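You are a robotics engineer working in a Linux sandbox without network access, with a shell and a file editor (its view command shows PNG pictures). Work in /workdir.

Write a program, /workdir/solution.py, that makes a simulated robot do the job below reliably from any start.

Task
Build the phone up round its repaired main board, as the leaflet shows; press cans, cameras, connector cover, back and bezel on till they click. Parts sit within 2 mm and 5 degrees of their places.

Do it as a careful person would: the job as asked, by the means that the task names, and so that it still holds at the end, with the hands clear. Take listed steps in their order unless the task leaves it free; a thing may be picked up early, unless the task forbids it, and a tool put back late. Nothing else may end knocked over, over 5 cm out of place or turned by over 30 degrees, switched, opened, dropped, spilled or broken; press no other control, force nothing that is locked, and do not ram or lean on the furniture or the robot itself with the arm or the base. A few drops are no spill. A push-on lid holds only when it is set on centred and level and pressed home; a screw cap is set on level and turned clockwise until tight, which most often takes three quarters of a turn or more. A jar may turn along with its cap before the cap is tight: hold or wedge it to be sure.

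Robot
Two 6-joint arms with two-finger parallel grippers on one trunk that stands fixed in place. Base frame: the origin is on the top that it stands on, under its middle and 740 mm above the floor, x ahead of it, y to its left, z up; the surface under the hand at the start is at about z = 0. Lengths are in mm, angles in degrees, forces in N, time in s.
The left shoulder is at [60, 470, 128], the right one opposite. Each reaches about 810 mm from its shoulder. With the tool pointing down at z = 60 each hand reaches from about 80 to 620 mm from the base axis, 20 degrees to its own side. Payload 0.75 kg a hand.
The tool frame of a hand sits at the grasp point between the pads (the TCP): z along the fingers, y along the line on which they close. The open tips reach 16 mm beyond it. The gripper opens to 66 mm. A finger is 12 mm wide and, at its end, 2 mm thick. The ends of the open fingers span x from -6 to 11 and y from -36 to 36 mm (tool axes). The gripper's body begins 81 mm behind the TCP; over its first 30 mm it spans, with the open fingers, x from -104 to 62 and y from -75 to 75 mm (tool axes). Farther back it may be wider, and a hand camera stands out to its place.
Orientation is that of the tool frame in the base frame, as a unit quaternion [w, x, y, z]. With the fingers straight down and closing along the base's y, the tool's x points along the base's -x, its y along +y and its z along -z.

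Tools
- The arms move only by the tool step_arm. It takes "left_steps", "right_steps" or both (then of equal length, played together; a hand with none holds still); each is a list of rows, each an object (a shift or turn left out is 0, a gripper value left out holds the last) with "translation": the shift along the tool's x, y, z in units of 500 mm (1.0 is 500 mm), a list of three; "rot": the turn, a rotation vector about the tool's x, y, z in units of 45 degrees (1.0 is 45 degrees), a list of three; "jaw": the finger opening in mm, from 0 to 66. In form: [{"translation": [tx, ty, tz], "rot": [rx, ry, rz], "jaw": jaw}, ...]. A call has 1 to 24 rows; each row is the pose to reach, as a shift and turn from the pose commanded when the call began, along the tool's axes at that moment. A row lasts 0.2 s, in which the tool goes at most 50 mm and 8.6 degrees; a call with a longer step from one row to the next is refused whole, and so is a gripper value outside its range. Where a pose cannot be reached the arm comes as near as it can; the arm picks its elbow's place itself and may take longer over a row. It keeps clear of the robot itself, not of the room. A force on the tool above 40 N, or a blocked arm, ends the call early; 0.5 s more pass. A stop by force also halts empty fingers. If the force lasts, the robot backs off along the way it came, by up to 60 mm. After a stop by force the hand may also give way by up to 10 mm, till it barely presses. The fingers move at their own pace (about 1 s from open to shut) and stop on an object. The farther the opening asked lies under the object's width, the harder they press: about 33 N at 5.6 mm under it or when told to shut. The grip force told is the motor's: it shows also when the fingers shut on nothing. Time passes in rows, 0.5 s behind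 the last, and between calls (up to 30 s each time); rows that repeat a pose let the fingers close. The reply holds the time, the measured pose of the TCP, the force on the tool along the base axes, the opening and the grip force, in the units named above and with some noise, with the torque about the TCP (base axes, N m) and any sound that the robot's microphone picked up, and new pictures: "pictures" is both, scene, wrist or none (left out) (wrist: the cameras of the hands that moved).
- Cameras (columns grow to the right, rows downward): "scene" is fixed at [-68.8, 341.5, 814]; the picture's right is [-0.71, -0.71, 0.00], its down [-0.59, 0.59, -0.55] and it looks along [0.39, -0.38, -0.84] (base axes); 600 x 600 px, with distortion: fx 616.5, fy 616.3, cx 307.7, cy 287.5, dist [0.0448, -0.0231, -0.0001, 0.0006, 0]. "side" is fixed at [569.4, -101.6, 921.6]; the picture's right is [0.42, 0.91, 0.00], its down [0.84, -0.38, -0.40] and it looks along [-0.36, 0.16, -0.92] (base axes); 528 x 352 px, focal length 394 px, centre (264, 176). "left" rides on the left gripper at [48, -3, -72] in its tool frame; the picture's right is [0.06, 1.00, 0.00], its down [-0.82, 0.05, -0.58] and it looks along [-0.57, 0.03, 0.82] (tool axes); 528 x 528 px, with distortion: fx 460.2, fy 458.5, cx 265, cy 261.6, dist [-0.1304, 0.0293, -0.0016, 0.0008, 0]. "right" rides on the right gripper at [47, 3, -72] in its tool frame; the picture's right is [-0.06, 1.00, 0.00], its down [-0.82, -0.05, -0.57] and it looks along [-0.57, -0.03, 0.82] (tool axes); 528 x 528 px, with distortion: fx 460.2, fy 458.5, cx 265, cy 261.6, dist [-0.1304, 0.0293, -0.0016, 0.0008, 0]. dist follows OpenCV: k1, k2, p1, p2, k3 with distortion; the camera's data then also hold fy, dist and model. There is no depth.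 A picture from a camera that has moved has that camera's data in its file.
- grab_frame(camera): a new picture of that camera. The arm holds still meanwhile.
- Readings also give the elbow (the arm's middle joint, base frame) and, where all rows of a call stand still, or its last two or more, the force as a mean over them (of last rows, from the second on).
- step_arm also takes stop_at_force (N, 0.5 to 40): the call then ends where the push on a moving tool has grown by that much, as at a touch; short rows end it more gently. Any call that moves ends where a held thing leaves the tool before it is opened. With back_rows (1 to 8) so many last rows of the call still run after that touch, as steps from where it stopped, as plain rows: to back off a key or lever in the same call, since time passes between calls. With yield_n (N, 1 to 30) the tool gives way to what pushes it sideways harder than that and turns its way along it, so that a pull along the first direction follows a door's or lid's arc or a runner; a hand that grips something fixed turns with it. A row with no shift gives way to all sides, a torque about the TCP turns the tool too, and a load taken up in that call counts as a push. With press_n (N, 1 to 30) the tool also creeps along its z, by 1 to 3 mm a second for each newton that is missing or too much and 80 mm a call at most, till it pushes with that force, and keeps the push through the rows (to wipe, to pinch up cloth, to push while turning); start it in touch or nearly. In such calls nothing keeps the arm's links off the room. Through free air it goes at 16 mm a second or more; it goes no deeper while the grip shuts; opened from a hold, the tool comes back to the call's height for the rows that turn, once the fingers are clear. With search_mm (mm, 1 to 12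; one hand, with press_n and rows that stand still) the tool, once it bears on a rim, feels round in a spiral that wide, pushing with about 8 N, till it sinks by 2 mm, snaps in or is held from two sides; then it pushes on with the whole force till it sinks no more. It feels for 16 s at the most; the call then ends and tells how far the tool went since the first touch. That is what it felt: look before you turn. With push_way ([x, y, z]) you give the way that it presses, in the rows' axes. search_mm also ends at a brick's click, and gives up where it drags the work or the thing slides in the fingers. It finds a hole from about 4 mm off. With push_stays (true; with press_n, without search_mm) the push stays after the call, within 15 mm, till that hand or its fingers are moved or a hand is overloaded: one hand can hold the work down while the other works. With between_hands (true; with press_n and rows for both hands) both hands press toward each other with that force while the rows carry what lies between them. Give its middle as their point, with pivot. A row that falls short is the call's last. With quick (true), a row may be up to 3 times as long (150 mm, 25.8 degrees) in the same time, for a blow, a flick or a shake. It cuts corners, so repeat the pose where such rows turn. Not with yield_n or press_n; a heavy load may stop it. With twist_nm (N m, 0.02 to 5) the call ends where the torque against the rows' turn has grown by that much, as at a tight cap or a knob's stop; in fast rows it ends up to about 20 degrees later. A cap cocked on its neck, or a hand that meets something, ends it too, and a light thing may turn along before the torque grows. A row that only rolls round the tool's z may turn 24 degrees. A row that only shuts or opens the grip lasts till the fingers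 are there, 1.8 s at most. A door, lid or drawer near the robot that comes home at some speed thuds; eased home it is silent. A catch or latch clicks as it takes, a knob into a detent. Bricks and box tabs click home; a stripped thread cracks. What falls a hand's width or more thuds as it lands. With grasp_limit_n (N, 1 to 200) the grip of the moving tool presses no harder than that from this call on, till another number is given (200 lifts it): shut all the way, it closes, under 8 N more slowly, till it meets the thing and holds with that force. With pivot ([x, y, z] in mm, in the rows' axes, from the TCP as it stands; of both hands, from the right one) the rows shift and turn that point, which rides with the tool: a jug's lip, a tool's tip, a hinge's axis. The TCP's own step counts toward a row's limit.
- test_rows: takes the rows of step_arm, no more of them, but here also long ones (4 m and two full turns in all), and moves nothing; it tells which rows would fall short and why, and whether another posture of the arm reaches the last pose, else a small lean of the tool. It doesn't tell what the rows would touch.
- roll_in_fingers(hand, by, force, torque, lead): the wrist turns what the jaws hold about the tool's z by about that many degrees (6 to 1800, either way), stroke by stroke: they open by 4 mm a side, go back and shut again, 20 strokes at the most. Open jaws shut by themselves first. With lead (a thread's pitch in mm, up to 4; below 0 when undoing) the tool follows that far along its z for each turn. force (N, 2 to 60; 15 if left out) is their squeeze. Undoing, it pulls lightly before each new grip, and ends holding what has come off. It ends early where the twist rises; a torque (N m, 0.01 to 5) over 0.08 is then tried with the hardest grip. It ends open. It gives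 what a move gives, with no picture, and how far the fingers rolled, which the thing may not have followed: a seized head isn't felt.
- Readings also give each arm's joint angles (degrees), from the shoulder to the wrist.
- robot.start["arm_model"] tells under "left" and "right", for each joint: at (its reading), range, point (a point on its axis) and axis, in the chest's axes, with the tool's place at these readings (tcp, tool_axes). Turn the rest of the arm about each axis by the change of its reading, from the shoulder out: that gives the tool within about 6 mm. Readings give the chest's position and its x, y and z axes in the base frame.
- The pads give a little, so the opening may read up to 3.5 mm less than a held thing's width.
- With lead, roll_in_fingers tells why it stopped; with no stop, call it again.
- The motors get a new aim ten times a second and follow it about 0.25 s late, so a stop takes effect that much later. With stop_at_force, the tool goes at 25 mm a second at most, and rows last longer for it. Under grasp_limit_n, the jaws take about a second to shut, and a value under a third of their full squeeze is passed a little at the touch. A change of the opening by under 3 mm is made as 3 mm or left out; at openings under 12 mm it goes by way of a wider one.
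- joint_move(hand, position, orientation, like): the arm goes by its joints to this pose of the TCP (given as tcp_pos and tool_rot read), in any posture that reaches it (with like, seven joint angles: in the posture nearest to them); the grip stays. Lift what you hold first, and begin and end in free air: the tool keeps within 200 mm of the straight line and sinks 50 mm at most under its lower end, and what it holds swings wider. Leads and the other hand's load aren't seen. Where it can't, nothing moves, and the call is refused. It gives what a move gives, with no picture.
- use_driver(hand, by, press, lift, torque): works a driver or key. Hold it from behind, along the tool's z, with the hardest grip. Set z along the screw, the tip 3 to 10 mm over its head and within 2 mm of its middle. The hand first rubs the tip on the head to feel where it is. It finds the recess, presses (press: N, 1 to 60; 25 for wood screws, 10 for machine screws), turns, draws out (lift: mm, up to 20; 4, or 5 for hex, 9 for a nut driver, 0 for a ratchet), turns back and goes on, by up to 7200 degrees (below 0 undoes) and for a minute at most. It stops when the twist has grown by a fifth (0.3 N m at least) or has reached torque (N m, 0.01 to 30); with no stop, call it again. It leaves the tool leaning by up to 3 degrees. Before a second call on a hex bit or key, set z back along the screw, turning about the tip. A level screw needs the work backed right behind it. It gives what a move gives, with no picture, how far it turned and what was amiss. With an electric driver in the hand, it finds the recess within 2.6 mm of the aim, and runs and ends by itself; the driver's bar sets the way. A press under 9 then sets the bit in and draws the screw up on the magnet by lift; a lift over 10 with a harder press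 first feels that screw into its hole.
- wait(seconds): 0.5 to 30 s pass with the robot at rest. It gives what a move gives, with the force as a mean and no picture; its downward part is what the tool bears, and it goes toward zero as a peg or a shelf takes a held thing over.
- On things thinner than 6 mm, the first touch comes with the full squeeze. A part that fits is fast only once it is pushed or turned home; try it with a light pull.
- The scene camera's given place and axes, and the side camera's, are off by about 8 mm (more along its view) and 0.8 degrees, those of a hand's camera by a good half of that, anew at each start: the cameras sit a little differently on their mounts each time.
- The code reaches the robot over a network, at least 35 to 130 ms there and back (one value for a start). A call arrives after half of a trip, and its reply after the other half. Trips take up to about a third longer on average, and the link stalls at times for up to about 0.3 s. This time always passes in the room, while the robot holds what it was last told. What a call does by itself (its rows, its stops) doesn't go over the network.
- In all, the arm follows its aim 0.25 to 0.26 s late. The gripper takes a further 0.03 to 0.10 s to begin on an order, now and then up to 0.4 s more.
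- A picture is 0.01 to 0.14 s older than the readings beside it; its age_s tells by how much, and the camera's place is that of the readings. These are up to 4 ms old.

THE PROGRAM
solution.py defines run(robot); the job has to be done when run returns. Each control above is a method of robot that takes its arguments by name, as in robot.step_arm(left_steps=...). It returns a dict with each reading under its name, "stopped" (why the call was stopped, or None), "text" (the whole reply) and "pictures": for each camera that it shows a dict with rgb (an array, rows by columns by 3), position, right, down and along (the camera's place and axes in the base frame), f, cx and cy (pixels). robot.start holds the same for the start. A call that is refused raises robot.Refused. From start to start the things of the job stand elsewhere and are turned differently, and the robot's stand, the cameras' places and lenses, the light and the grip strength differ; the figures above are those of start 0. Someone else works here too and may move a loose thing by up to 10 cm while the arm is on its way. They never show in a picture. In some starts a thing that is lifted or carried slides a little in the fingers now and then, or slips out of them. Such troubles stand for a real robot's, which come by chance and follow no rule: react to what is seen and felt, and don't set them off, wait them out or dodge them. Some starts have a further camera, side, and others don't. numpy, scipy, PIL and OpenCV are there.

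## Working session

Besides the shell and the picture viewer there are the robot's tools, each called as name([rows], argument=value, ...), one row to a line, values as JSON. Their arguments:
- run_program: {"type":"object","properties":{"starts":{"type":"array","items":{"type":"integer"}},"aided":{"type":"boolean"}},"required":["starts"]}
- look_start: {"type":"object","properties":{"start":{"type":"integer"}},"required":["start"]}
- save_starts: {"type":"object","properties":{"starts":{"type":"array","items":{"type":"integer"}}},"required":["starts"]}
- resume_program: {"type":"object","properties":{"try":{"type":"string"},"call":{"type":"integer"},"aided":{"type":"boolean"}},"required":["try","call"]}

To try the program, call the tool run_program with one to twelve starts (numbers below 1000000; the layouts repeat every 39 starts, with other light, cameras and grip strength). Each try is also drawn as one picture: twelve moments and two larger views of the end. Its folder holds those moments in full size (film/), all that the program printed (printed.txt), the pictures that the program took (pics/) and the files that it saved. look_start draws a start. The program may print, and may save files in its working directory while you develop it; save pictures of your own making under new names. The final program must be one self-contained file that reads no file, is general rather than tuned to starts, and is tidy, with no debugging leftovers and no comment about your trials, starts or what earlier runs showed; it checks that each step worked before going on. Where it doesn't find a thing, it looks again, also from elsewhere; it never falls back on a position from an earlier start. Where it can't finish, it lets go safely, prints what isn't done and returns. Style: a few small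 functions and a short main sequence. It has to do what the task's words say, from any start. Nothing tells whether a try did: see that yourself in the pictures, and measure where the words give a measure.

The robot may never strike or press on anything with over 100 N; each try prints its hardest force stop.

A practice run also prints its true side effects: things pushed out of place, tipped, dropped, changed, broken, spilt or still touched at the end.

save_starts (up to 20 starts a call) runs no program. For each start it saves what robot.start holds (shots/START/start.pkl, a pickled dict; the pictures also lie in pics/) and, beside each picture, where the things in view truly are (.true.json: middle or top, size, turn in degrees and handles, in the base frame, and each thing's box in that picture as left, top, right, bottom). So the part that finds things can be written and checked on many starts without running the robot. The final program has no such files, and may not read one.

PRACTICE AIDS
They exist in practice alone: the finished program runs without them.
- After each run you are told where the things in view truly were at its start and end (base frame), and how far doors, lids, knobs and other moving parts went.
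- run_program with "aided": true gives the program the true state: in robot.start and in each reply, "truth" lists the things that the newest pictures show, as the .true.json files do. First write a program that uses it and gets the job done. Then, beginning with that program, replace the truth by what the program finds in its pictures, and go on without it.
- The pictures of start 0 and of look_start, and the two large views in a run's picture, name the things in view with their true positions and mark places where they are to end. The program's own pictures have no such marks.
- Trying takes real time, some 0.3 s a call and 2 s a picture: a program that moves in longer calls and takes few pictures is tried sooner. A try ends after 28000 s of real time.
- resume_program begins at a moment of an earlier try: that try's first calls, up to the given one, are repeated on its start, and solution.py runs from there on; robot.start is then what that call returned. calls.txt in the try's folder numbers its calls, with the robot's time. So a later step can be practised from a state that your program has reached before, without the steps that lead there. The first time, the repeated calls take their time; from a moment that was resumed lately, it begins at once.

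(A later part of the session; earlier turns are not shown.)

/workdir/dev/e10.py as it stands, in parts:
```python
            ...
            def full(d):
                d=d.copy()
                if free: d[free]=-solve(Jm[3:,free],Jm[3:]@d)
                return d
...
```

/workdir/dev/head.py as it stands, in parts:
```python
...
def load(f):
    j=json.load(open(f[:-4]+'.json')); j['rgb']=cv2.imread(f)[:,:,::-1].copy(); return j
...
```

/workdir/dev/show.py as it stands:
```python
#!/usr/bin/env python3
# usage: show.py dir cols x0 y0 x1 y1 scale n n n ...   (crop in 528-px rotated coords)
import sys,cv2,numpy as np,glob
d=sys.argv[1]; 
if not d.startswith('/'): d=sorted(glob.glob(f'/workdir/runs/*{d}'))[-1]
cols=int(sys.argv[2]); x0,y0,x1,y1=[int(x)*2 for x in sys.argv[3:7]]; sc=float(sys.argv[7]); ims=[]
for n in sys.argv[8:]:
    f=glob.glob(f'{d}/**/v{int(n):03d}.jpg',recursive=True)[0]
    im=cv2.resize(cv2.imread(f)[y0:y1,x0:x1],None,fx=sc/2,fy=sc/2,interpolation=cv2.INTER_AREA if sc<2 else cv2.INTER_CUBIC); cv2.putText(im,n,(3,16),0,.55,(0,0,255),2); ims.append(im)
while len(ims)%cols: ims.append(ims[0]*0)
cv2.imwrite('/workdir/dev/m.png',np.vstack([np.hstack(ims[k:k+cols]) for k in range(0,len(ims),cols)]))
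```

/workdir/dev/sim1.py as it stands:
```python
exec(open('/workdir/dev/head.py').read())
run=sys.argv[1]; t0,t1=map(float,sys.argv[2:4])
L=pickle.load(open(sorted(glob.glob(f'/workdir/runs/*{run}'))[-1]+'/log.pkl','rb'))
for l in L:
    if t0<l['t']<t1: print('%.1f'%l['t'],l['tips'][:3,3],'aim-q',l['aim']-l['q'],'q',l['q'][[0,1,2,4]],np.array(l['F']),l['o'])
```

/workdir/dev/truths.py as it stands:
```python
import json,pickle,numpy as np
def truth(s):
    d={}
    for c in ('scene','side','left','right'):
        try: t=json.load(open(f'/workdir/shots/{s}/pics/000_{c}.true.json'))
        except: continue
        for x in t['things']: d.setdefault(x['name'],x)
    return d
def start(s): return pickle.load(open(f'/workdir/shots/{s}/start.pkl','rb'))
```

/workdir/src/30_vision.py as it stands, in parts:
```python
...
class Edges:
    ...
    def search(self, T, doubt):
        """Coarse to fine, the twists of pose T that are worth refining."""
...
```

```bash
cd /workdir && cat > dev/st1.py <<'E'
exec(open('/workdir/dev/head.py').read())
import re
for d in sorted(glob.glob('/workdir/runs/03[34]_*')):
    L=pickle.load(open(d+'/log.pkl','rb'))
    D=np.array([np.abs(b['aim']-b['q']) for a,b in zip(L,L[1:]) if .85<b['t']-a['t']<1.2 and a['side']==b['side']])
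    print(d[-11:],len(D),np.percentile(D,99,0),D.max(0))
    txt=open(d+'/full.txt').read().split('\n'); out=[]
    for i,l in enumerate(txt):
        if l.startswith('== pinch'):
            m=[x for x in txt[i-4:i] if x.startswith('  v')][-1]
            out.append(re.search(r'v\d+ (.{8}).*n *(\d+) share (\S+)',m).groups())
    print('   ',' '.join('%s:%s/%s'%(a.strip()[:7],c,b) for a,b,c in out))
E
python3 dev/st1.py; grep -n "" runs/034_start22/full.txt | grep -v "  v0.. battery  *n.*g[012]$" | cut -c1-190 | sed -n 18,110p
```

```text
/033_start0 574 [0.27 1.49 0.93 0.46 0.82 0.68] [ 0.38  5.08  3.17  0.66 10.    2.03]
    main bo:0.64/1184 large c:0.88/127 small c:0.92/39 large c:0.96/62 small c:0.85/124 connect:0.68/82 coin mo:0.98/42 earpiec:0.84/69 chargin:0.75/293 loudspe:0.95/238 battery:0.94/91 coil pl:0.92/464 coil pl:0.90/464 SIM car:0.85/192 back:0.90/197 back:0.66/187 bezel:0.94/296
/033_start1 470 [0.32 1.25 0.88 0.38 0.74 0.47] [10.56 14.46 22.84  3.71  1.84 10.26]
    main bo:0.77/1271 large c:0.94/127 small c:0.92/39 small c:0.94/39 large c:0.74/121 small c:0.87/130 connect:0.76/80 coin mo:0.96/42 earpiec:0.84/69 chargin:0.79/294 loudspe:0.94/237 battery:0.92/91 coil pl:0.89/464 SIM car:0.90/191 back:0.89/191 bezel:0.91/294
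033_start14 349 [0.86 2.83 0.98 0.53 1.28 0.67] [14.81  8.38 11.61  7.24 15.19 15.31]
    main bo:0.78/1155 large c:0.86/126 small c:0.86/72 large c:0.87/44 small c:0.86/119 connect:0.77/82 coin mo:0.93/40 earpiec:0.89/49 chargin:0.76/286 loudspe:0.95/239 battery:0.96/84 coil pl:0.91/422 SIM car:0.83/188
/034_start0 133 [0.3  1.11 0.71 0.56 0.88 0.58] [0.31 1.55 0.91 0.61 0.89 0.8 ]
    battery:0.95/92 coil pl:0.91/464 SIM car:0.88/192
034_start14 182 [0.72 0.86 0.69 0.73 0.84 0.84] [0.78 1.41 0.88 0.79 0.88 0.87]
    battery:0.96/83 coil pl:0.89/463 SIM car:0.80/189 SIM car:0.81/191
034_start22 429 [0.91 1.72 1.5  0.84 1.5  1.3 ] [1.3  1.76 1.56 0.93 1.7  1.54]
    battery:0.05/83 battery:0.31/91 battery:0.55/91 battery:0.61/68 battery:0.45/89 battery:0.53/74 battery:0.26/127 battery:0.21/121 battery:0.16/121 battery:0.28/112 battery:0.65/133
/034_start3 159 [0.38 0.94 0.55 0.78 0.73 0.77] [0.41 1.05 0.62 0.87 0.76 0.9 ]
    battery:0.93/92 coil pl:0.88/500 SIM car:0.86/191
18:== pick t=44 battery right
19:  v011 right mat        n  46 share 0.96 [-3.03  2.42  0.35  0.09  0.02 -0.01] sd [3.02 2.5  1.42 0.34] 0.2s g0
21:  v012 right mat        n  42 share 0.94 [-0.02  0.14 -0.14  0.01  0.01  0.  ] sd [0.59 0.42 0.82 0.25] 0.0s g0
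23:  settle True 4s [-0.06 -1.47 -6.18 -0.31  0.16 -0.11] -> [ 0.16 -0.45 -0.54 -0.31  0.17 -0.11]
24:  settle True 10s [ 0.17 -0.45 -7.54 -0.31  0.17 -0.11] -> [ 0.11  0.08 -0.39 -0.56  0.21 -0.12]
25:  v013 right mat        n  41 share 0.70 [-0.01  0.13 -0.13 -0.    0.03 -0.02] sd [0.49 0.36 0.64 0.23] 0.0s g0
27:  settle False 20s [ 0.24  0.15 -0.47 -0.53  0.21 -0.11] -> [-0.22 -0.38 -0.85 -1.68  0.77 -0.28]
28:== pinch t=88 battery right
29:  v014 right mat        n  31 share 0.48 [-0.04  0.02  0.03 -0.01  0.    0.  ] sd [0.49 0.31 0.6  0.23] 0.0s g0
31:regrip battery 35.4 [-0.67 -0.93  0.56]
32:  settle False 19s [ 0.33 -1.39 -1.07 -2.22  1.02 -0.13] -> [-0.31 -0.17 -2.3  -5.39  2.31  0.49]
33:  v015 right mat        n  42 share 0.64 [-0.03  0.02 -0.   -0.01  0.02 -0.  ] sd [0.54 0.33 0.67 0.24] 0.0s g0
35:  settle False 20s [-0.2  -0.02 -2.37 -5.37  2.32  0.49] -> [ -0.78  -1.48 -12.17 -26.48  14.39  -0.22]
36:== pinch t=133 battery right
37:  v016 right mat        n  68 share 0.44 [ 1.05  0.9   2.27  0.41 -0.19 -0.39] sd [1.25 0.88 1.39 0.39] 0.2s g0
39:regrip battery 5.4 [-2.06 -1.63  7.73]
40:  settle True 12s [ -2.29  -3.44 -12.72 -27.12  14.53  -0.52] -> [-0.07 -0.37 -0.4  -0.72  0.52 -0.28]
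41:  v017 right mat        n  41 share 0.00 [-0.  0.  0.  0.  0.  0.] sd [0.58 0.48 0.65 0.22] 0.1s g0
43:  settle False 22s [ 8.5   2.5  -0.38 -0.65  0.57 -6.16] -> [-0.34 -0.06 -0.66 -1.43  0.91 -0.04]
44:== pinch t=173 battery right
45:  v018 right mat        n  39 share 0.06 [-0.05  0.05  0.04  0.01  0.01  0.  ] sd [0.58 0.48 0.62 0.23] 0.1s g0
47:regrip battery 51.0 [-0.29 -9.23  0.43]
48:battery: the battery was not gripped
49:== recover t=178 battery right
50:  v019 jig              n 453 share 0.89 [ 0.03 -0.22  0.11 -0.11  0.01 -0.25] sd [ 5.  5. 10.  3.] 0.5s g2
51:  v019 jig              n 452 share 0.90 [ 0.    0.    0.01 -0.    0.    0.  ] sd [1.25 1.25 2.5  0.75] 0.2s g2
52:  v020 jig              n 478 share 0.92 [ 0.33  0.38  0.05  0.02 -0.04 -0.01] sd [0.69 0.73 0.69 0.13] 0.2s g0
53:  v020 frame            n1226 share 0.74 [-0.1  -0.02  0.02  0.   -0.   -0.04] sd [0.72 0.72 0.21 0.72] 0.3s g2
54:  !! t=192.9 stopped in row 1 (right hand): the force on the tool passed its limit at 40 N (the reading []
55:battery: stopped in row 1 (right hand): the force on the tool passed its limit at 40 N (the readings are from after the stop)
56:== recover t=193 battery right
57:  v021 jig              n 505 share 0.87 [-0.03 -0.22 -0.16  0.01 -0.1  -0.44] sd [ 5.  5. 10.  3.] 0.6s g0
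58:  v021 jig              n 511 share 0.88 [-0.   -0.   -0.   -0.    0.01 -0.01] sd [1.25 1.25 2.5  0.75] 0.2s g0
59:  v022 jig              n 478 share 0.92 [-0.25  0.12  0.04  0.03  0.03  0.02] sd [0.42 0.34 0.53 0.1 ] 0.1s g0
60:  v022 frame            n1230 share 0.75 [-0.01  0.02  0.01 -0.    0.   -0.  ] sd [0.72 0.72 0.2  0.71] 0.3s g0
61:  v023 jig              n 406 share 0.94 [ 1.15 -0.46 -0.03 -0.02 -0.11  0.01] sd [0.67 0.73 0.35 0.1 ] 0.2s g0
62:  v023 frame            n 878 share 0.76 [ 0.09 -0.01  0.06 -0.01  0.02  0.03] sd [0.14 0.18 0.22 0.14] 0.1s g1
63:  v024 jig              n 452 share 0.86 [-0.09 -0.23 -0.2  -0.   -0.    0.05] sd [0.5  0.47 0.32 0.11] 0.1s g0
64:  v024 frame            n1210 share 0.74 [ 0.01 -0.03  0.01  0.01 -0.    0.02] sd [0.13 0.12 0.17 0.11] 0.1s g0
65:  v025 right mat        n 365 share 0.77 [ 0.11 -1.85  0.15  0.06 -0.08 -3.14] sd [ 5.  5. 10.  3.] 0.6s g0
66:  v025 right mat        n 369 share 0.77 [ 0.   -0.02 -0.    0.01  0.01 -0.01] sd [1.25 1.25 2.5  0.75] 0.2s g0
67:== confirm t=211 battery right
68:  v026 right mat        n 246 share 0.71 [ 0.64 -0.08 -0.13 -0.04 -0.04 -0.07] sd [0.55 0.65 0.39 0.13] 0.1s g0
70:  v027 right mat        n 310 share 0.72 [0.08 0.17 0.1  0.07 0.04 0.01] sd [0.32 0.34 0.29 0.11] 0.1s g0
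72:confirm battery False [ 237. -185.   13.] -> [ 237.8 -185.    13. ] tilt 0 t=216
73:  v028 jig              n 210 share 0.91 [ 0.66  0.99 -0.29  0.03 -0.06 -0.01] sd [0.88 1.42 0.59 0.16] 0.2s g0
74:  v028 left mat         n  24 share 0.55 [ 0.28  0.08 -0.09  0.   -0.01 -0.03] sd [2.62 2.13 0.7  0.25] 0.1s g0
75:  v028 right mat        n 271 share 0.74 [-0.13 -0.24 -0.04 -0.01  0.01  0.01] sd [0.3  0.32 0.26 0.09] 0.1s g0
92:== confirm t=218 battery right
93:  v029 right mat        n 262 share 0.65 [-0.3   0.09  0.05  0.02  0.03  0.06] sd [0.24 0.26 0.27 0.08] 0.1s g0
95:  v030 right mat        n 288 share 0.74 [ 0.15  0.09  0.08  0.03  0.01 -0.08] sd [0.26 0.3  0.24 0.09] 0.1s g0
97:confirm battery True [ 257. -179.   11.] -> [ 257.2 -178.9   10.5] tilt 6 t=226
98:== choose_grip t=226 battery right
99:== pick t=226 battery right
100:  v031 right mat        n 173 share 0.40 [ 0.27 -0.36  0.13  0.   -0.06  0.05] sd [0.53 0.63 0.42 0.14] 0.1s g0
102:  v032 right mat        n 161 share 0.33 [ 0.13 -0.13  0.16  0.06 -0.05  0.07] sd [0.56 0.59 0.45 0.14] 0.1s g0
104:  settle True 3s [-1.46 -1.02 -6.06 -0.29  0.28 -0.07] -> [ 0.23 -0.31 -0.84 -0.32  0.39 -0.1 ]
105:  settle False 25s [-0.26 -0.42 -7.82 -0.32  0.39 -0.1 ] -> [ -0.39  -1.14  -6.98 -10.48   7.36   0.51]
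106:  v033 right mat        n 165 share 0.39 [-0.65  0.85  0.07  0.14 -0.02 -0.06] sd [0.59 0.63 0.57 0.16] 0.1s g0
108:  settle False 22s [  1.23  -0.68  -6.24 -10.55   6.33   0.26] -> [-0.13 -0.41 -4.38 -6.53  4.55  0.38]
109:== pinch t=290 battery right
110:  v034 right mat        n  32 share 0.55 [-1.22  0.54  0.66  0.12  0.05  0.02] sd [0.6  0.64 0.56 0.15] 0.1s g0
112:regrip battery 0.0 [ 1.12 -0.35  1.76]
113:  settle False 21s [ 0.39 -3.25 -4.45 -6.92  5.47 -0.55] -> [-0.45 -0.38 -3.2  -4.61  3.51  0.36]
114:  v035 right mat        n 163 share 0.03 [-0.02 -0.03 -0.01  0.   -0.01  0.  ] sd [0.35 0.5  0.47 0.15] 0.1s g0
116:  settle False 21s [-0.26 -0.33 -3.18 -4.66  3.64  0.59] -> [-0.04  0.1  -3.79 -6.06  4.34  0.37]
117:== pinch t=340 battery right
118:  v036 right mat        n  30 share 0.54 [ 0.28 -0.22 -0.25 -0.05 -0.04 -0.  ] sd [0.38 0.53 0.51 0.15] 0.1s g0
120:regrip battery 0.0 [ 0.23 -0.22  1.67]
121:  settle False 21s [ 0.7  -4.08 -4.69 -6.87  4.77  0.  ] -> [-0.14 -0.41 -4.39 -6.77  4.9   0.45]
122:  v037 right mat        n 169 share 0.06 [-0.    0.01 -0.01  0.   -0.   -0.  ] sd [0.35 0.49 0.49 0.15] 0.0s g0
124:  settle False 21s [ 0.43 -0.19 -4.35 -6.92  4.74  0.67] -> [-0.32 -0.75 -4.35 -6.57  4.68  0.32]
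125:== pinch t=389 battery right
126:  v038 right mat        n  32 share 0.47 [ 0.2  -0.2  -0.21 -0.04 -0.04 -0.  ] sd [0.39 0.53 0.52 0.15] 0.1s g0
128:regrip battery 0.0 [0.7  0.75 2.15]
129:battery: the battery was not gripped
130:== recover t=395 battery right
131:  v039 jig              n 557 share 0.89 [ 1.23  0.    0.05  0.11 -0.17 -0.02] sd [ 5.  5. 10.  3.] 0.6s g0
132:  v039 jig              n 551 share 0.89 [ 0.   -0.    0.01  0.   -0.   -0.  ] sd [1.25 1.25 2.5  0.75] 0.2s g0
133:  v040 jig              n 482 share 0.91 [-0.27 -0.22 -0.21 -0.01  0.01  0.07] sd [0.44 0.36 0.58 0.11] 0.1s g0
134:  v040 frame            n1221 share 0.73 [-0.05 -0.09  0.01 -0.   -0.    0.05] sd [0.71 0.71 0.2  0.71] 0.3s g0
135:  v041 jig              n 406 share 0.94 [ 0.06 -0.24 -0.17 -0.03 -0.02  0.01] sd [0.31 0.3  0.32 0.1 ] 0.1s g0
136:  v041 frame            n 888 share 0.77 [ 0.04  0.01  0.02 -0.    0.   -0.01] sd [0.14 0.16 0.2  0.14] 0.1s g1
137:  v042 jig              n 453 share 0.87 [-0.16 -0.51 -0.13 -0.07  0.02  0.04] sd [0.32 0.34 0.28 0.11] 0.1s g0
138:  v042 frame            n1209 share 0.74 [ 0.01 -0.02  0.01 -0.    0.   -0.  ] sd [0.13 0.12 0.16 0.11] 0.1s g0
139:  v043 right mat        n 390 share 0.70 [ 0.79  0.13 -0.    0.02  0.1   2.29] sd [ 5.  5. 10.  3.] 0.7s g2
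140:  v043 right mat        n 380 share 0.73 [ 0.02 -0.   -0.04  0.03  0.02  0.01] sd [1.25 1.25 2.5  0.75] 0.2s g1
141:== confirm t=417 battery right
142:  v044 right mat        n 218 share 0.42 [ 0.44  0.32  0.27  0.06 -0.02 -0.12] sd [0.34 0.37 0.31 0.11] 0.1s g1
144:  v045 right mat        n 285 share 0.61 [ 0.33  0.45  0.31  0.08 -0.03 -0.07] sd [0.36 0.39 0.31 0.12] 0.1s g0
146:  v046 right mat        n 154 share 0.29 [ 0.08  0.69 -0.1   0.06 -0.03 -0.02] sd [0.33 0.33 0.29 0.12] 0.0s g0
148:confirm battery False [ 261. -180.   11.] -> [ 260.9 -181.2   10.4] tilt 5 t=425
149:  v047 jig              n 223 share 0.43 [ 0.91  0.19 -0.84 -0.03 -0.15 -0.05] sd [0.43 0.58 0.45 0.14] 0.1s g0
```

```bash
cd /workdir && python3 dev/sim1.py 034_start22 172 203 | cut -c1-200; grep -n " 19[0-9]\.\| 18[0-9]\." runs/034_start22/calls.txt; python3 dev/show.py 034_start22 4 0 0 528 528 0.9 12 13 14 18 20 29 30 31 32 33 34 35
```

```text
172.3 [ 220.1  -190.57   11.99] aim-q [ 0.05  0.69  1.12  0.13 -0.27 -0.01] q [ 60.42   6.91 124.46  46.74] [ 9.6 13.9 11.5] 57.1
173.2 [ 220.2  -190.87   11.69] aim-q [ 0.12  0.65  1.18  0.13 -0.37  0.07] q [ 60.38   6.92 124.53  46.67] [ 8.9 12.3 10.6] 57.1
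175.0 [ 217.3  -191.34   11.46] aim-q [-0.07  0.92  0.52 -0.36 -0.03  0.12] q [ 60.55   6.7  124.89  46.58] [ 2.7  5.3 12.8] 51.0
175.8 [ 217.3  -191.34   11.46] aim-q [-0.07  0.92  0.52 -0.36 -0.03  0.12] q [ 60.55   6.7  124.89  46.58] [ 1.6  4.6 12.2] 51.0
178.4 [ 217.64 -191.31   11.95] aim-q [ 0.05  1.02  0.49 -0.49  0.03  0.17] q [ 60.43   6.59 124.92  46.53] [1.6 2.1 0.5] 57.1
179.8 [ 218.68 -191.4    12.05] aim-q [ 0.13  1.02  0.52 -0.31  0.1   0.13] q [ 60.35   6.59 124.9   46.46] [ 1.8 -0.2  1.9] 60.9
182.6 [ 210.11 -205.59   72.34] aim-q [-0.04 -1.05 -0.53 -0.03  0.42  0.08] q [ 60.4   -2.46 122.35  59.21] [  0.1   1.3 -10.8] 60.9
183.3 [ 209.9  -205.49   72.93] aim-q [-0.08 -0.98 -0.47 -0.03  0.3   0.04] q [ 60.44  -2.52 122.29  59.33] [  0.1   1.3 -11.3] 60.9
184.5 [ 210.09 -205.31   74.54] aim-q [-0.07 -0.87 -0.25 -0.03 -0.03  0.05] q [ 60.43  -2.63 122.07  59.66] [-0.8  0.2 -9.6] 66.0
186.5 [283.97 -37.15 163.83] aim-q [ 0.2   1.42 -0.71 -0.06  0.41  0.4 ] q [62.25 27.28 61.95 89.52] [ -9.9 -20.7  -8.3] 66.0
187.2 [283.96 -36.95 164.03] aim-q [ 0.19  1.38 -0.61 -0.06  0.35  0.29] q [62.27 27.33 61.84 89.59] [-10.1 -21.   -8.5] 66.0
189.8 [304.68  -2.31 127.23] aim-q [-0.16  1.19 -0.03  0.06  0.02 -0.12] q [ 61.6   53.45  22.56 112.59] [-13.9 -23.7  -6.4] 66.0
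190.5 [304.77  -2.11 127.62] aim-q [-0.16  0.88  0.66  0.06 -0.36 -0.13] q [ 61.6   53.76  21.87 112.96] [-14.4 -24.   -6. ] 66.0
192.3 [304.64  -1.37 106.55] aim-q [-0.1  -1.29  0.45  0.06 -0.11  0.45] q [ 59.17  49.64  34.18 104.46] [20.4 34.5  5. ] 66.0
192.9 [304.64  -1.46 106.36] aim-q [-0.09 -1.23  0.3   0.05 -0.01  0.36] q [ 59.16  49.58  34.33 104.37] [ 6.6 11.8  4. ] 66.0
194.1 [304.55  -1.46 106.26] aim-q [-0.01  0.03 -0.07  0.    0.05 -0.  ] q [ 59.17  49.55  34.41 104.32] [6.6 9.8 3.6] 66.0
195.3 [296.2  -14.19  93.45] aim-q [-0.07 -1.7   0.41 -0.25 -0.23 -0.21] q [59.16 45.41 44.82 99.61] [17.8 29.4  4.8] 66.0
196.1 [296.46 -14.65  96.58] aim-q [-0.07 -1.11 -0.   -0.13  0.   -0.21] q [59.16 44.83 45.23 99.37] [13.5 23.9  2.5] 66.0
197.2 [296.66 -14.65  96.98] aim-q [-0.05 -1.15  0.14 -0.13 -0.11 -0.21] q [59.14 44.87 45.09 99.48] [ 9.6 15.7 -0.6] 66.0
198.4 [284.59 -33.61 147.27] aim-q [ 0.21 -1.31  0.59 -0.32 -0.2  -0.33] q [62.24 30.   60.65 90.13] [13.2 24.1  5.5] 66.0
199.2 [284.49 -33.91 146.87] aim-q [ 0.21 -1.24  0.39 -0.32 -0.08 -0.27] q [62.23 29.92 60.85 90.01] [12.4 25.   5.3] 66.0
201.8 [304.03  -2.4  127.29] aim-q [-0.19  2.19 -1.91  0.1   1.18 -0.3 ] q [ 61.61  52.55  24.27 111.53] [-15.9 -26.4  -7. ] 66.0
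202.6 [304.49  -2.2  127.1 ] aim-q [-0.14  1.61 -0.85  0.03  0.59 -0.27] q [ 61.55  53.13  23.2  112.12] [-14.5 -25.5  -7.1] 66.0
147:147 182.6 s step_arm
148:148 183.3 s joint_move
149:149 184.5 s step_arm
150:150 186.5 s joint_move
151:151 187.2 s step_arm
152:152 189.8 s joint_move
153:153 190.5 s step_arm
154:154 192.3 s joint_move
155:155 192.9 s step_arm
156:156 194.1 s step_arm
157:157 195.3 s step_arm
158:158 196.1 s joint_move
159:159 197.2 s step_arm
160:160 198.4 s joint_move
161:161 199.2 s step_arm
```

View /workdir/dev/m.png

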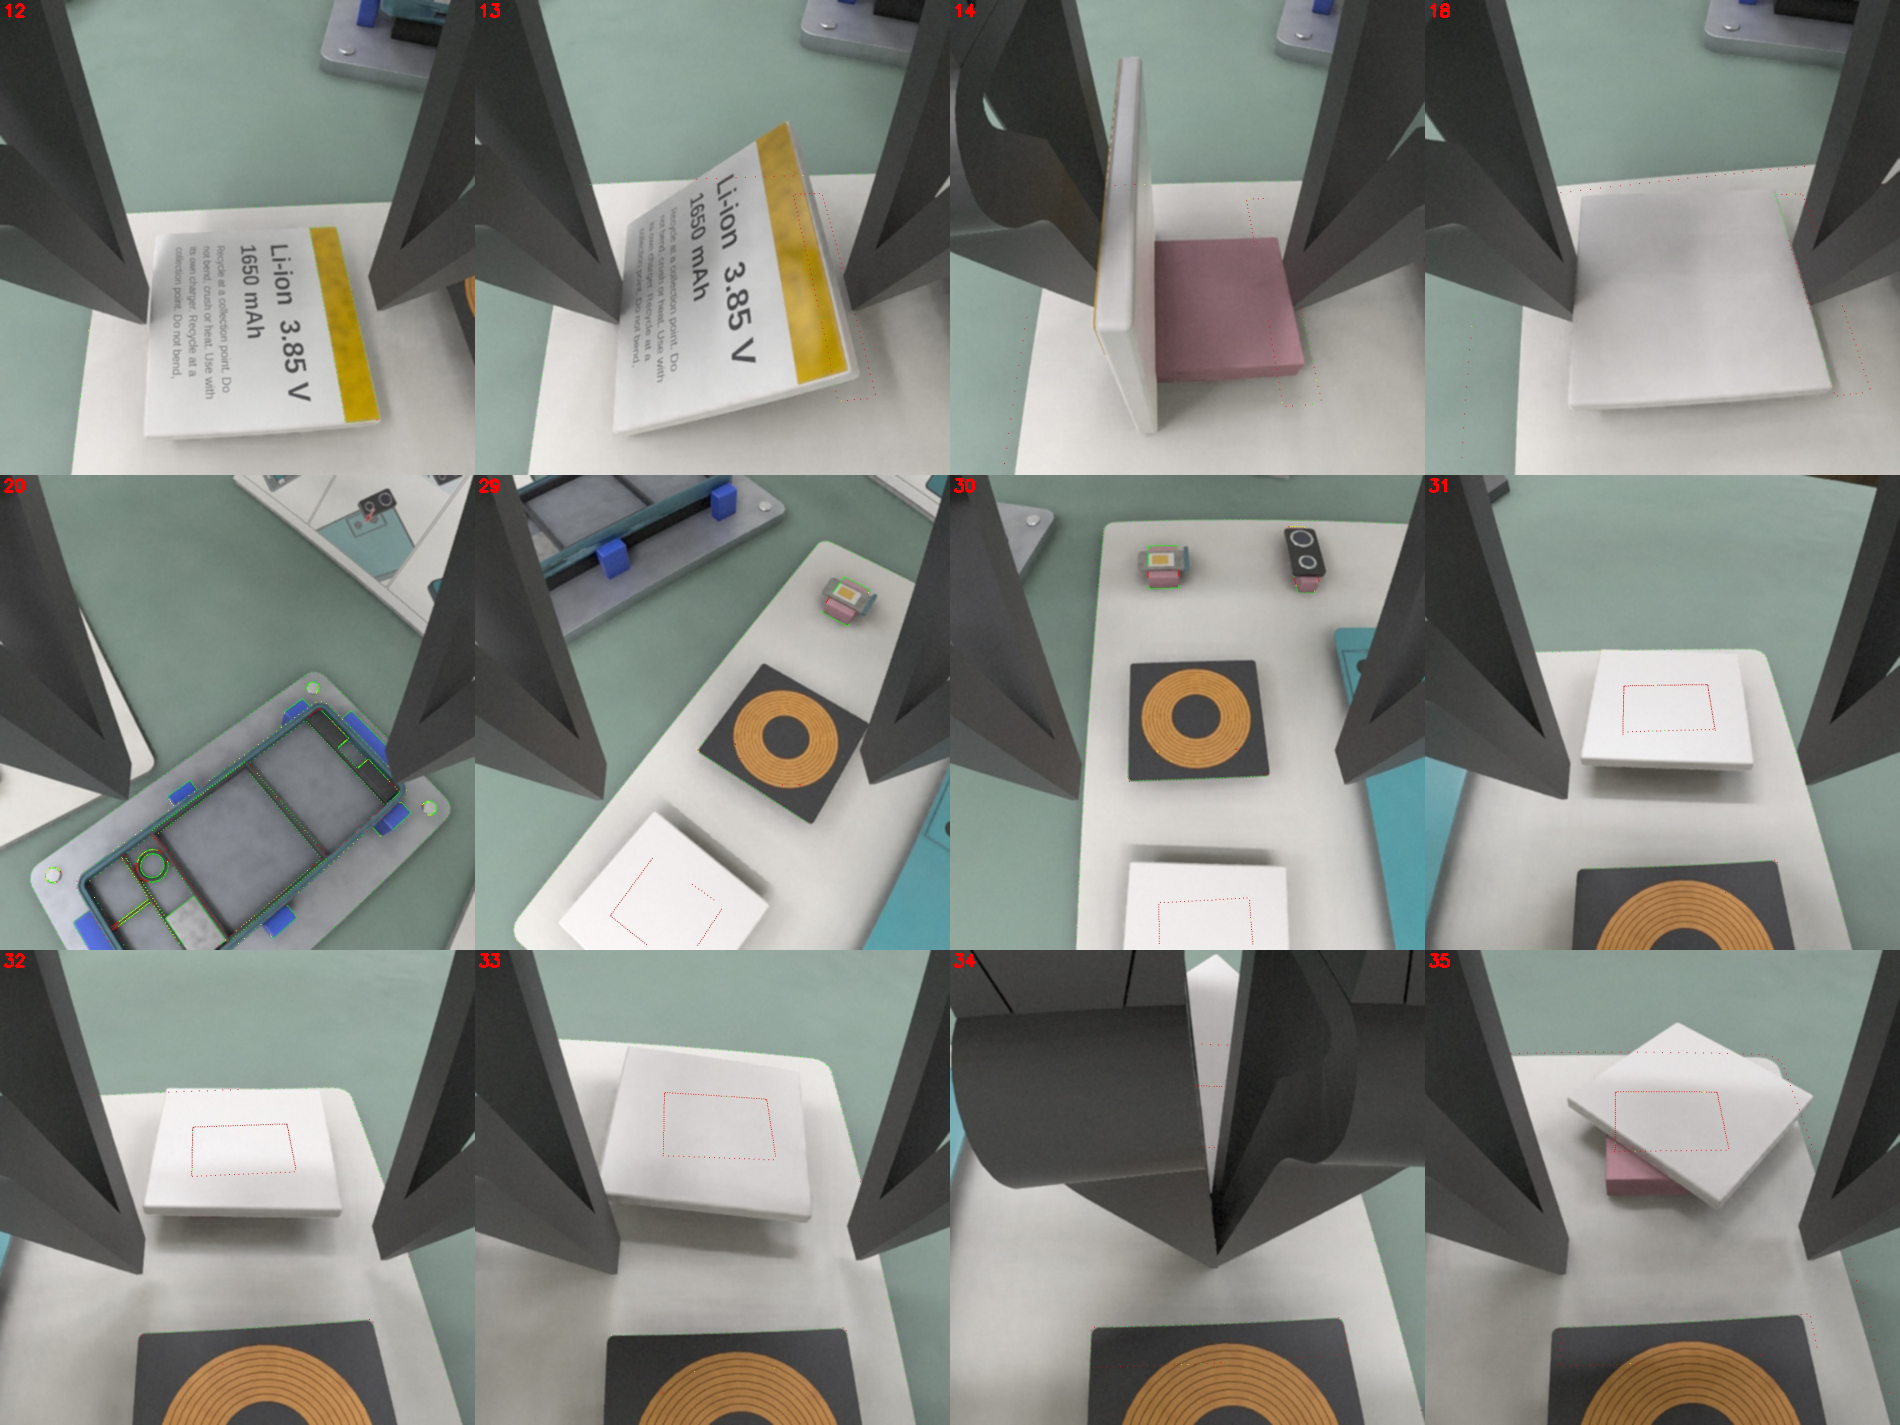

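```bash
cd /workdir && python3 dev/sim1.py 034_start22 50 70 | cut -c1-200; cat > dev/st2.py <<'E'
exec(open('/workdir/dev/head.py').read())
import re
# sideways excursion of the final descent in pick: last 'go' before each pinch
for d in sorted(glob.glob('/workdir/runs/03[34]_*')):
    L=pickle.load(open(d+'/log.pkl','rb')); T=np.array([l['t'] for l in L])
    txt=open(d+'/full.txt').read()
    out=[]
    for m in re.finditer(r'== pinch t=(\d+) (.*) (left|right)',txt):
        t=float(m.group(1)); i=np.argmin(abs(T-t)); end=L[i]['tips']; j=i; ex=np.zeros(3)
        while j>0 and L[j]['tips'][2,3]-end[2,3]<3.5 and t-T[j]<40:
            ex=np.maximum(ex,np.abs((inv(end)@L[j]['tips'])[:3,3])); j-=1
        out.append('%s:%.1f/%.1f'%(m.group(2)[:7],ex[1],ex[0]))
    print(d[-11:],' '.join(out))
E
python3 dev/st2.py
```

```text
50.3 [ 213.87 -194.4    42.94] aim-q [ 0.05  0.31  0.04  0.16 -0.13 -0.27] q [ 61.16   2.17 123.3   54.16] [ 0.8 -0.8  0.7] 57.1
52.6 [ 211.14 -190.95   24.21] aim-q [-0.15  0.29  0.14  0.1  -0.06 -0.04] q [ 61.69   5.22 123.78  50.52] [-1.  -1.7 -0.5] 57.1
53.4 [ 211.14 -190.95   24.21] aim-q [-0.15  0.29  0.14  0.1  -0.06 -0.04] q [ 61.69   5.22 123.78  50.52] [-1.4 -2.9 -1.3] 57.1
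55.3 [ 211.41 -190.43   19.79] aim-q [-0.1   0.18  0.19  0.02  0.09  0.06] q [ 61.68   5.82 124.03  49.55] [-1.  -4.  -0.4] 57.1
56.3 [ 211.32 -190.63   19.79] aim-q [-0.28 -0.17  0.63  0.02 -0.01 -0.12] q [ 61.68   5.79 124.08  49.53] [3.8 5.9 1.9] 57.1
57.5 [ 210.71 -192.04   18.58] aim-q [-0.3  -0.12  0.49 -0.   -0.03 -0.19] q [ 61.65   5.77 124.41  49.34] [3.8 9.3 1.2] 57.1
59.4 [ 211.07 -191.39   15.48] aim-q [-0.15  0.68  0.16  0.18 -0.39 -0.31] q [ 61.73   6.23 124.54  48.65] [-2.7 -6.   4.3] 57.1
61.0 [ 210.98 -191.29   15.07] aim-q [-0.18  0.62  0.14  0.18 -0.32 -0.27] q [ 61.76   6.29 124.56  48.57] [-3.4 -4.3  4.3] 57.1
62.6 [ 210.91 -191.15   13.47] aim-q [-0.03  0.35  0.12 -0.15 -0.11  0.18] q [ 61.61   6.56 124.58  48.36] [0.8 5.3 2.1] 57.1
63.6 [ 210.84 -191.53   11.82] aim-q [-0.15  0.46  0.27 -0.24 -0.02  0.03] q [ 61.54   6.51 125.06  47.57] [1.5 4.2 2.7] 57.1
64.5 [ 211.06 -191.97   11.64] aim-q [-0.2   0.27  0.39 -0.11 -0.08 -0.01] q [ 61.54   6.57 125.03  47.68] [0.6 3.4 2.3] 57.1
65.5 [ 210.86 -192.17   11.73] aim-q [-0.14  0.25  0.4  -0.11 -0.07  0.05] q [ 61.55   6.51 125.08  47.68] [3.3 7.3 0.5] 57.1
66.5 [ 210.77 -192.37   11.53] aim-q [-0.2   0.4   0.41 -0.11 -0.23 -0.01] q [ 61.55   6.51 125.14  47.63] [1.1 4.4 3.6] 57.1
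67.5 [ 210.77 -192.57   11.43] aim-q [-0.2   0.52  0.34 -0.11 -0.27 -0.01] q [ 61.53   6.49 125.18  47.59] [1.5 6.4 6.9] 57.1
68.2 [ 210.77 -192.57   11.43] aim-q [-0.11  0.49  0.12 -0.11 -0.02  0.08] q [ 61.53   6.49 125.18  47.59] [-1.1 -0.2  3.9] 57.1
69.4 [ 211.   -193.6    11.49] aim-q [-0.19  0.56  0.44 -0.11 -0.42 -0.09] q [ 61.52   6.5  125.17  47.6 ] [ 1.7  5.6 10.6] 57.1
/033_start0 main bo:0.2/0.5 large c:0.6/0.3 small c:1.2/0.9 large c:0.9/0.6 small c:0.8/0.6 connect:1.4/0.7 coin mo:0.6/0.9 earpiec:0.4/0.8 chargin:1.1/0.6 loudspe:1.1/0.5 battery:0.5/1.5 coil pl:1.0/2.0 coil pl:0.9/1.6 SIM car:1.1/1.6 back:0.8/0.2 back:1.4/0.5 bezel:1.1/0.6
/033_start1 main bo:0.8/0.7 large c:0.7/0.7 small c:1.2/0.9 small c:1.6/0.9 large c:1.1/0.7 small c:1.0/0.8 connect:0.8/0.6 coin mo:0.8/0.3 earpiec:1.3/1.4 chargin:1.0/0.8 loudspe:1.0/1.2 battery:0.9/2.5 coil pl:0.4/1.1 SIM car:1.0/1.5 back:1.5/1.2 bezel:1.1/1.1
033_start14 main bo:1.5/1.3 large c:0.6/1.6 small c:1.4/1.2 large c:1.4/0.7 small c:1.3/2.3 connect:1.7/2.3 coin mo:0.6/1.8 earpiec:1.1/2.9 chargin:0.8/1.1 loudspe:1.1/0.6 battery:0.9/0.3 coil pl:1.1/0.4 SIM car:1.0/0.6
/034_start0 battery:0.3/1.6 coil pl:0.7/0.6 SIM car:0.7/1.5
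034_start14 battery:1.5/0.6 coil pl:0.5/0.5 SIM car:1.3/0.8 SIM car:0.9/0.2
034_start22 battery:0.5/2.0 battery:5.1/4.8 battery:9.3/1.1 battery:1.0/1.1 battery:1.0/1.3 battery:1.1/1.7 battery:2.3/1.8 battery:1.0/1.5 battery:0.9/0.9 battery:1.3/1.5 battery:23.8/3.7
/034_start3 battery:0.1/1.6 coil pl:0.5/1.1 SIM car:1.2/0.7
```

```bash
cd /workdir && sed -n 1,27p runs/034_start22/full.txt | cut -c1-150; python3 dev/show.py 034_start22 2 90 130 470 500 2.4 11 12
```

```text
  v001 right mat        n 314 share 0.87 [-0.34 -0.79 -7.48  0.09  0.28 -2.17] sd [ 5.  5. 10.  3.] 0.5s g1
  v001 right mat        n 335 share 0.87 [-0.04 -0.04  0.02  0.04 -0.04 -0.  ] sd [1.25 1.25 2.5  0.75] 0.1s g0
  v002 fingers          n  84 share 0.56 [ 0.93 -4.89 -3.66  0.04  0.01  0.12] sd [3.67 3.57 3.59 0.41] 0.0s g3
  v003 fingers          n  84 share 0.05 [-0.01 -0.    0.01 -0.   -0.01 -0.01] sd [0.22 0.12 0.52 0.32] 0.0s g4
  v004 jig              n 463 share 0.87 [ 1.22 -1.15  0.3  -0.16 -0.21 -0.25] sd [ 5.  5. 10.  3.] 0.6s g2
  v004 jig              n 464 share 0.87 [ 0.   -0.    0.   -0.   -0.01 -0.  ] sd [1.25 1.25 2.5  0.75] 0.2s g2
  v005 jig              n 466 share 0.87 [ 0.07 -0.05 -0.07 -0.03 -0.04 -0.01] sd [0.29 0.29 0.31 0.13] 0.1s g2
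  v005 frame            n1335 share 0.75 [-0.03 -0.05 -0.01  0.01 -0.   -0.05] sd [0.46 0.46 0.23 0.37] 0.1s g0
  v006 left mat         n 513 share 0.78 [-1.28 -2.25 10.41  2.21  1.69  0.94] sd [ 5.  5. 10.  3.] 0.6s g1
  v006 left mat         n 506 share 0.76 [ 0.01 -0.04 -0.01  0.03  0.01  0.02] sd [1.25 1.25 2.5  0.75] 0.2s g0
  v007 fingers          n  84 share 0.86 [  7.38  -0.94 -10.36   0.17   0.16   0.09] sd [3.67 3.56 3.57 0.41] 0.0s g3
  v008 fingers          n  84 share 0.93 [ 0.04  0.01 -0.    0.01  0.11  0.03] sd [0.12 0.04 0.23 0.22] 0.0s g4
  v009 jig              n 503 share 0.86 [-2.44 -0.56 -0.46  0.02  0.03 -0.44] sd [ 5.  5. 10.  3.] 0.7s g0
  v009 jig              n 523 share 0.88 [-0.05 -0.01  0.04 -0.01 -0.04  0.  ] sd [1.25 1.25 2.5  0.75] 0.2s g0
  v010 jig              n 528 share 0.86 [-0.19  0.22 -0.01  0.04  0.04  0.05] sd [0.3  0.29 0.28 0.13] 0.1s g0
  v010 frame            n1208 share 0.74 [ 0.05  0.02  0.01 -0.01  0.02  0.09] sd [0.28 0.27 0.21 0.27] 0.1s g1
== choose_grip t=40 battery left
== pick t=44 battery right
  v011 right mat        n  46 share 0.96 [-3.03  2.42  0.35  0.09  0.02 -0.01] sd [3.02 2.5  1.42 0.34] 0.2s g0
  v011 battery          n  92 share 0.97 [-0.92 -0.4  -0.57 -0.04 -0.08 -0.27] sd [1.84 1.69 1.04 2.93] 0.3s g2
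  v012 right mat        n  42 share 0.94 [-0.02  0.14 -0.14  0.01  0.01  0.  ] sd [0.59 0.42 0.82 0.25] 0.0s g0
  v012 battery          n  92 share 0.96 [ 0.07 -0.06  0.1   0.06 -0.04  0.04] sd [0.49 0.43 0.53 1.02] 0.1s g2
  settle True 4s [-0.06 -1.47 -6.18 -0.31  0.16 -0.11] -> [ 0.16 -0.45 -0.54 -0.31  0.17 -0.11]
  settle True 10s [ 0.17 -0.45 -7.54 -0.31  0.17 -0.11] -> [ 0.11  0.08 -0.39 -0.56  0.21 -0.12]
  v013 right mat        n  41 share 0.70 [-0.01  0.13 -0.13 -0.    0.03 -0.02] sd [0.49 0.36 0.64 0.23] 0.0s g0
  v013 battery          n  83 share 0.05 [-0.01 -0.01 -0.    0.   -0.    0.03] sd [0.36 0.34 0.37 0.72] 0.1s g0
  settle False 20s [ 0.24  0.15 -0.47 -0.53  0.21 -0.11] -> [-0.22 -0.38 -0.85 -1.68  0.77 -0.28]
```

View /workdir/dev/m.png

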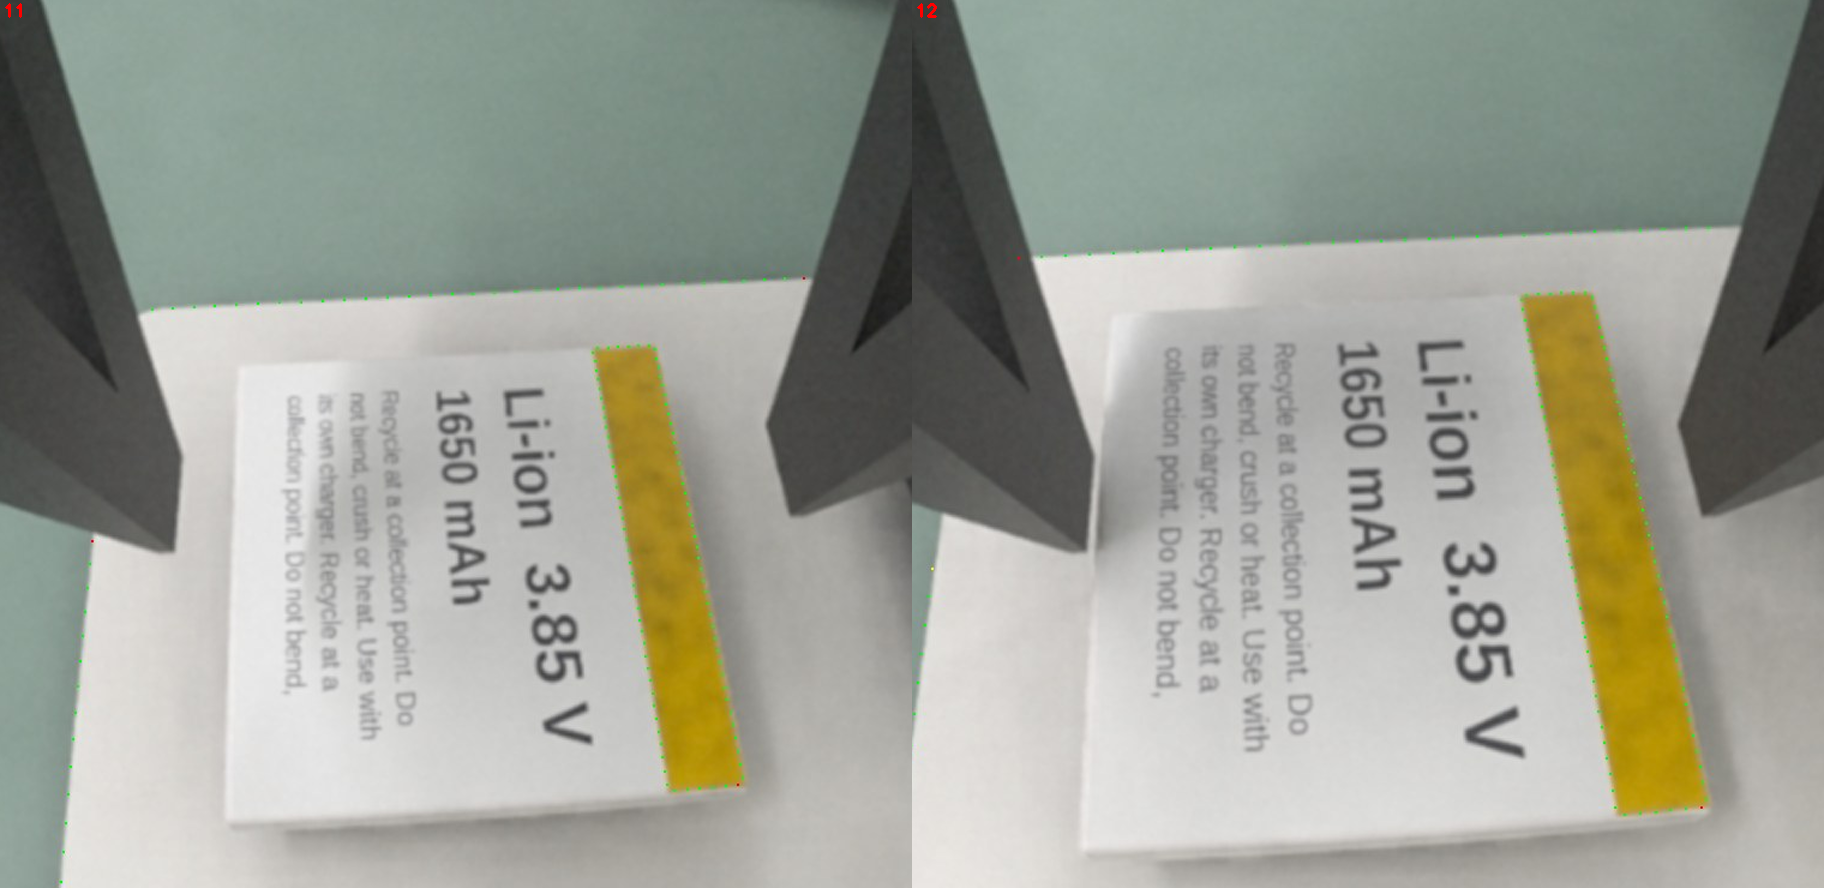

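```bash
cd /workdir && grep -H " fingers " runs/0[23][0-9]_*/full.txt | sed 's/runs\///; s/\/full.txt://' | awk '{k=$1; sub(/^[0-9]+_/,"",k); if(!(seen[k $2]++)) print}' | cut -c1-110 | sort -k1,1 -s | awk '{printf "%s %s %s ", $1,$2,$7; s=$0; sub(/.*share [0-9.]+ /,"",s); sub(/\].*/,"",s); print s}' | head -80; python3 dev/show.py 034_start22 2 0 0 528 528 1.7 2 3
```

```text
021_start1 v002 0.86 [ 1.25 -5.84  0.51 -0.2   0.18  0.45
021_start1 v003 0.86 [-0.03 -0.01  0.05 -0.   -0.02 -0.  
021_start3 v002 0.95 [ 1.48  1.53 -1.33  0.28  0.19  0.02
021_start3 v003 0.87 [-0.   -0.02  0.   -0.05 -0.01 -0.04
022_start7 v002 0.91 [ 1.46  3.77 -2.22 -0.26 -0.01 -0.09
022_start7 v003 0.68 [-0.02 -0.    0.06 -0.06 -0.01 -0.03
026_start10 v002 0.97 [0.52 0.92 2.6  0.15 0.03 0.16
026_start10 v003 0.91 [-0.01 -0.01  0.03 -0.03  0.01 -0.01
026_start10 v112 0.90 [-0.17 -4.84 -2.48  0.15  0.01  0.02
026_start10 v113 0.83 [-0.03  0.01  0.04  0.03 -0.02  0.01
026_start14 v002 0.90 [ 4.16 -1.62 -4.3   0.66 -0.08 -0.33
026_start14 v003 0.92 [-0.   -0.01  0.    0.03 -0.01  0.02
026_start14 v105 0.89 [ 7.41 -3.96 -7.25 -0.14  0.08 -0.07
026_start14 v106 0.82 [-0.01  0.01 -0.02 -0.06 -0.02 -0.02
026_start19 v002 0.86 [ 0.97 -3.04  2.3   0.51  0.05 -0.04
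026_start19 v003 0.86 [-0.05  0.01  0.02  0.1  -0.13  0.06
026_start19 v107 0.94 [-8.8  -0.33  8.8  -0.02  0.19 -0.18
026_start19 v108 0.61 [-0.01  0.02  0.02  0.04  0.01  0.03
026_start3 v113 0.90 [ 5.16  4.16 -1.29 -0.09  0.06  0.15
026_start3 v114 0.82 [-0.01  0.01  0.04  0.03 -0.02  0.01
026_start31 v002 0.93 [ 1.22 -4.95 -3.93  0.15 -0.28  0.33
026_start31 v003 0.94 [-0.01 -0.01 -0.02 -0.03 -0.07 -0.  
026_start31 v108 0.92 [ 0.94  3.66 -0.74  0.28 -0.05  0.06
026_start31 v109 0.90 [-0.01  0.04 -0.02  0.17 -0.07  0.1 
026_start7 v113 0.92 [ 1.48  3.78 -2.22 -0.24 -0.02 -0.09
026_start7 v114 0.68 [-0.02  0.    0.05 -0.05 -0.01 -0.03
027_start1 v081 0.89 [-0.13  1.06  2.17  0.01  0.16  0.32
027_start1 v082 0.71 [-0.02  0.    0.01  0.05 -0.01  0.01
027_start14 v078 0.90 [ 7.41 -3.95 -7.25 -0.1   0.06 -0.05
027_start14 v079 0.82 [-0.02  0.   -0.01 -0.06 -0.04 -0.04
027_start19 v076 0.93 [-8.81 -0.33  8.8  -0.02  0.16 -0.19
027_start19 v077 0.61 [-0.01  0.02  0.01  0.04  0.01  0.04
027_start2 v002 0.94 [ 2.19  3.43 -6.69  0.16  0.05  0.18
027_start2 v003 0.87 [-0.01 -0.01  0.05 -0.04 -0.01 -0.01
027_start2 v076 0.91 [ 1.99 -6.32 -3.62 -0.16  0.1   0.18
027_start2 v077 0.70 [-0.01  0.    0.04  0.03  0.02  0.01
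027_start3 v076 0.92 [ 5.18  4.15 -1.32 -0.09  0.08  0.14
027_start3 v077 0.81 [-0.01  0.01  0.03  0.03 -0.02  0.01
027_start31 v076 0.91 [ 0.94  3.64 -0.79  0.26 -0.03  0.05
027_start31 v077 0.92 [-0.02  0.05 -0.03  0.21 -0.15  0.12
027_start4 v002 0.94 [-0.95  2.95 -5.3   0.34 -0.14  0.16
027_start4 v003 0.93 [-0.    0.   -0.    0.06 -0.02  0.04
027_start4 v078 0.91 [ 2.29  2.99  1.68 -0.39  0.09  0.09
027_start4 v079 0.93 [ 0.02 -0.   -0.02 -0.06  0.04 -0.04
027_start5 v002 0.96 [ 3.31  2.72 -0.6   0.16 -0.14 -0.05
027_start5 v003 0.89 [-0.01 -0.01  0.03 -0.02 -0.   -0.01
027_start5 v076 0.96 [ 2.01 -1.5   4.29 -0.16  0.36  0.53
027_start5 v077 0.82 [-0.01  0.01  0.02  0.03  0.03  0.01
028_start1 v112 0.92 [-0.13  1.06  2.16  0.02  0.17  0.33
028_start1 v113 0.70 [-0.02  0.    0.01  0.05 -0.01  0.01
028_start11 v002 0.92 [-1.92 -1.41  4.98  0.06  0.12  0.23
028_start11 v003 0.89 [-0.    0.01  0.02  0.05  0.03  0.03
028_start11 v107 0.86 [ 0.47  4.41 -2.67 -0.24 -0.15 -0.12
028_start11 v108 0.76 [ 0.02 -0.04  0.07 -0.11 -0.   -0.14
028_start14 v112 0.84 [ 7.37 -3.99 -7.15 -0.06  0.05 -0.06
028_start14 v113 0.81 [-0.    0.03 -0.06 -0.09 -0.03 -0.02
028_start19 v112 0.91 [-8.81 -0.33  8.83 -0.02  0.15 -0.19
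028_start19 v113 0.58 [-0.01  0.02  0.02  0.05  0.    0.04
028_start2 v100 0.92 [ 2.   -6.33 -3.65 -0.2   0.13  0.15
028_start2 v101 0.75 [-0.02  0.    0.04  0.03  0.03  0.01
028_start20 v002 0.98 [ 2.15 -5.77  0.04  0.32 -0.03  0.01
028_start20 v003 0.86 [-0.01 -0.    0.03  0.    0.03  0.01
028_start20 v113 0.97 [ 5.07 -0.44 -0.47  0.07  0.03 -0.21
028_start20 v114 0.75 [-0.01  0.02  0.03  0.04 -0.    0.02
028_start3 v112 0.86 [ 5.15  4.15 -1.3  -0.08  0.07  0.15
028_start31 v110 0.93 [-0.02  0.04 -0.03  0.21 -0.17  0.11
028_start4 v108 0.89 [ 2.29  2.98  1.66 -0.41  0.11  0.08
028_start4 v109 0.92 [ 0.02 -0.   -0.02 -0.04  0.03 -0.03
028_start5 v114 0.96 [ 2.01 -1.5   4.29 -0.15  0.36  0.52
028_start5 v115 0.81 [-0.01  0.01  0.02  0.03  0.04  0.02
028_start6 v002 0.95 [-6.41 -1.47  5.01  0.15 -0.26  0.23
028_start6 v003 0.90 [-0.   -0.02  0.01  0.02  0.    0.  
028_start6 v107 0.91 [ 4.17 -2.33 -3.31 -0.05 -0.06 -0.08
028_start6 v108 0.91 [ 0.01  0.01 -0.02  0.01  0.02  0.01
028_start8 v002 0.95 [ 3.73  0.19 -5.33  0.2  -0.04  0.21
028_start8 v003 0.91 [-0.02  0.    0.02  0.02 -0.02  0.03
028_start8 v108 0.97 [-5.27  4.51  3.83 -0.25 -0.07  0.14
028_start8 v109 0.95 [-0.    0.02  0.    0.02  0.02  0.02
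029_start1 v077 0.90 [-0.12  1.07  2.13  0.01  0.17  0.33
029_start1 v078 0.70 [-0.02 -0.    0.02  0.04 -0.01  0.  
```

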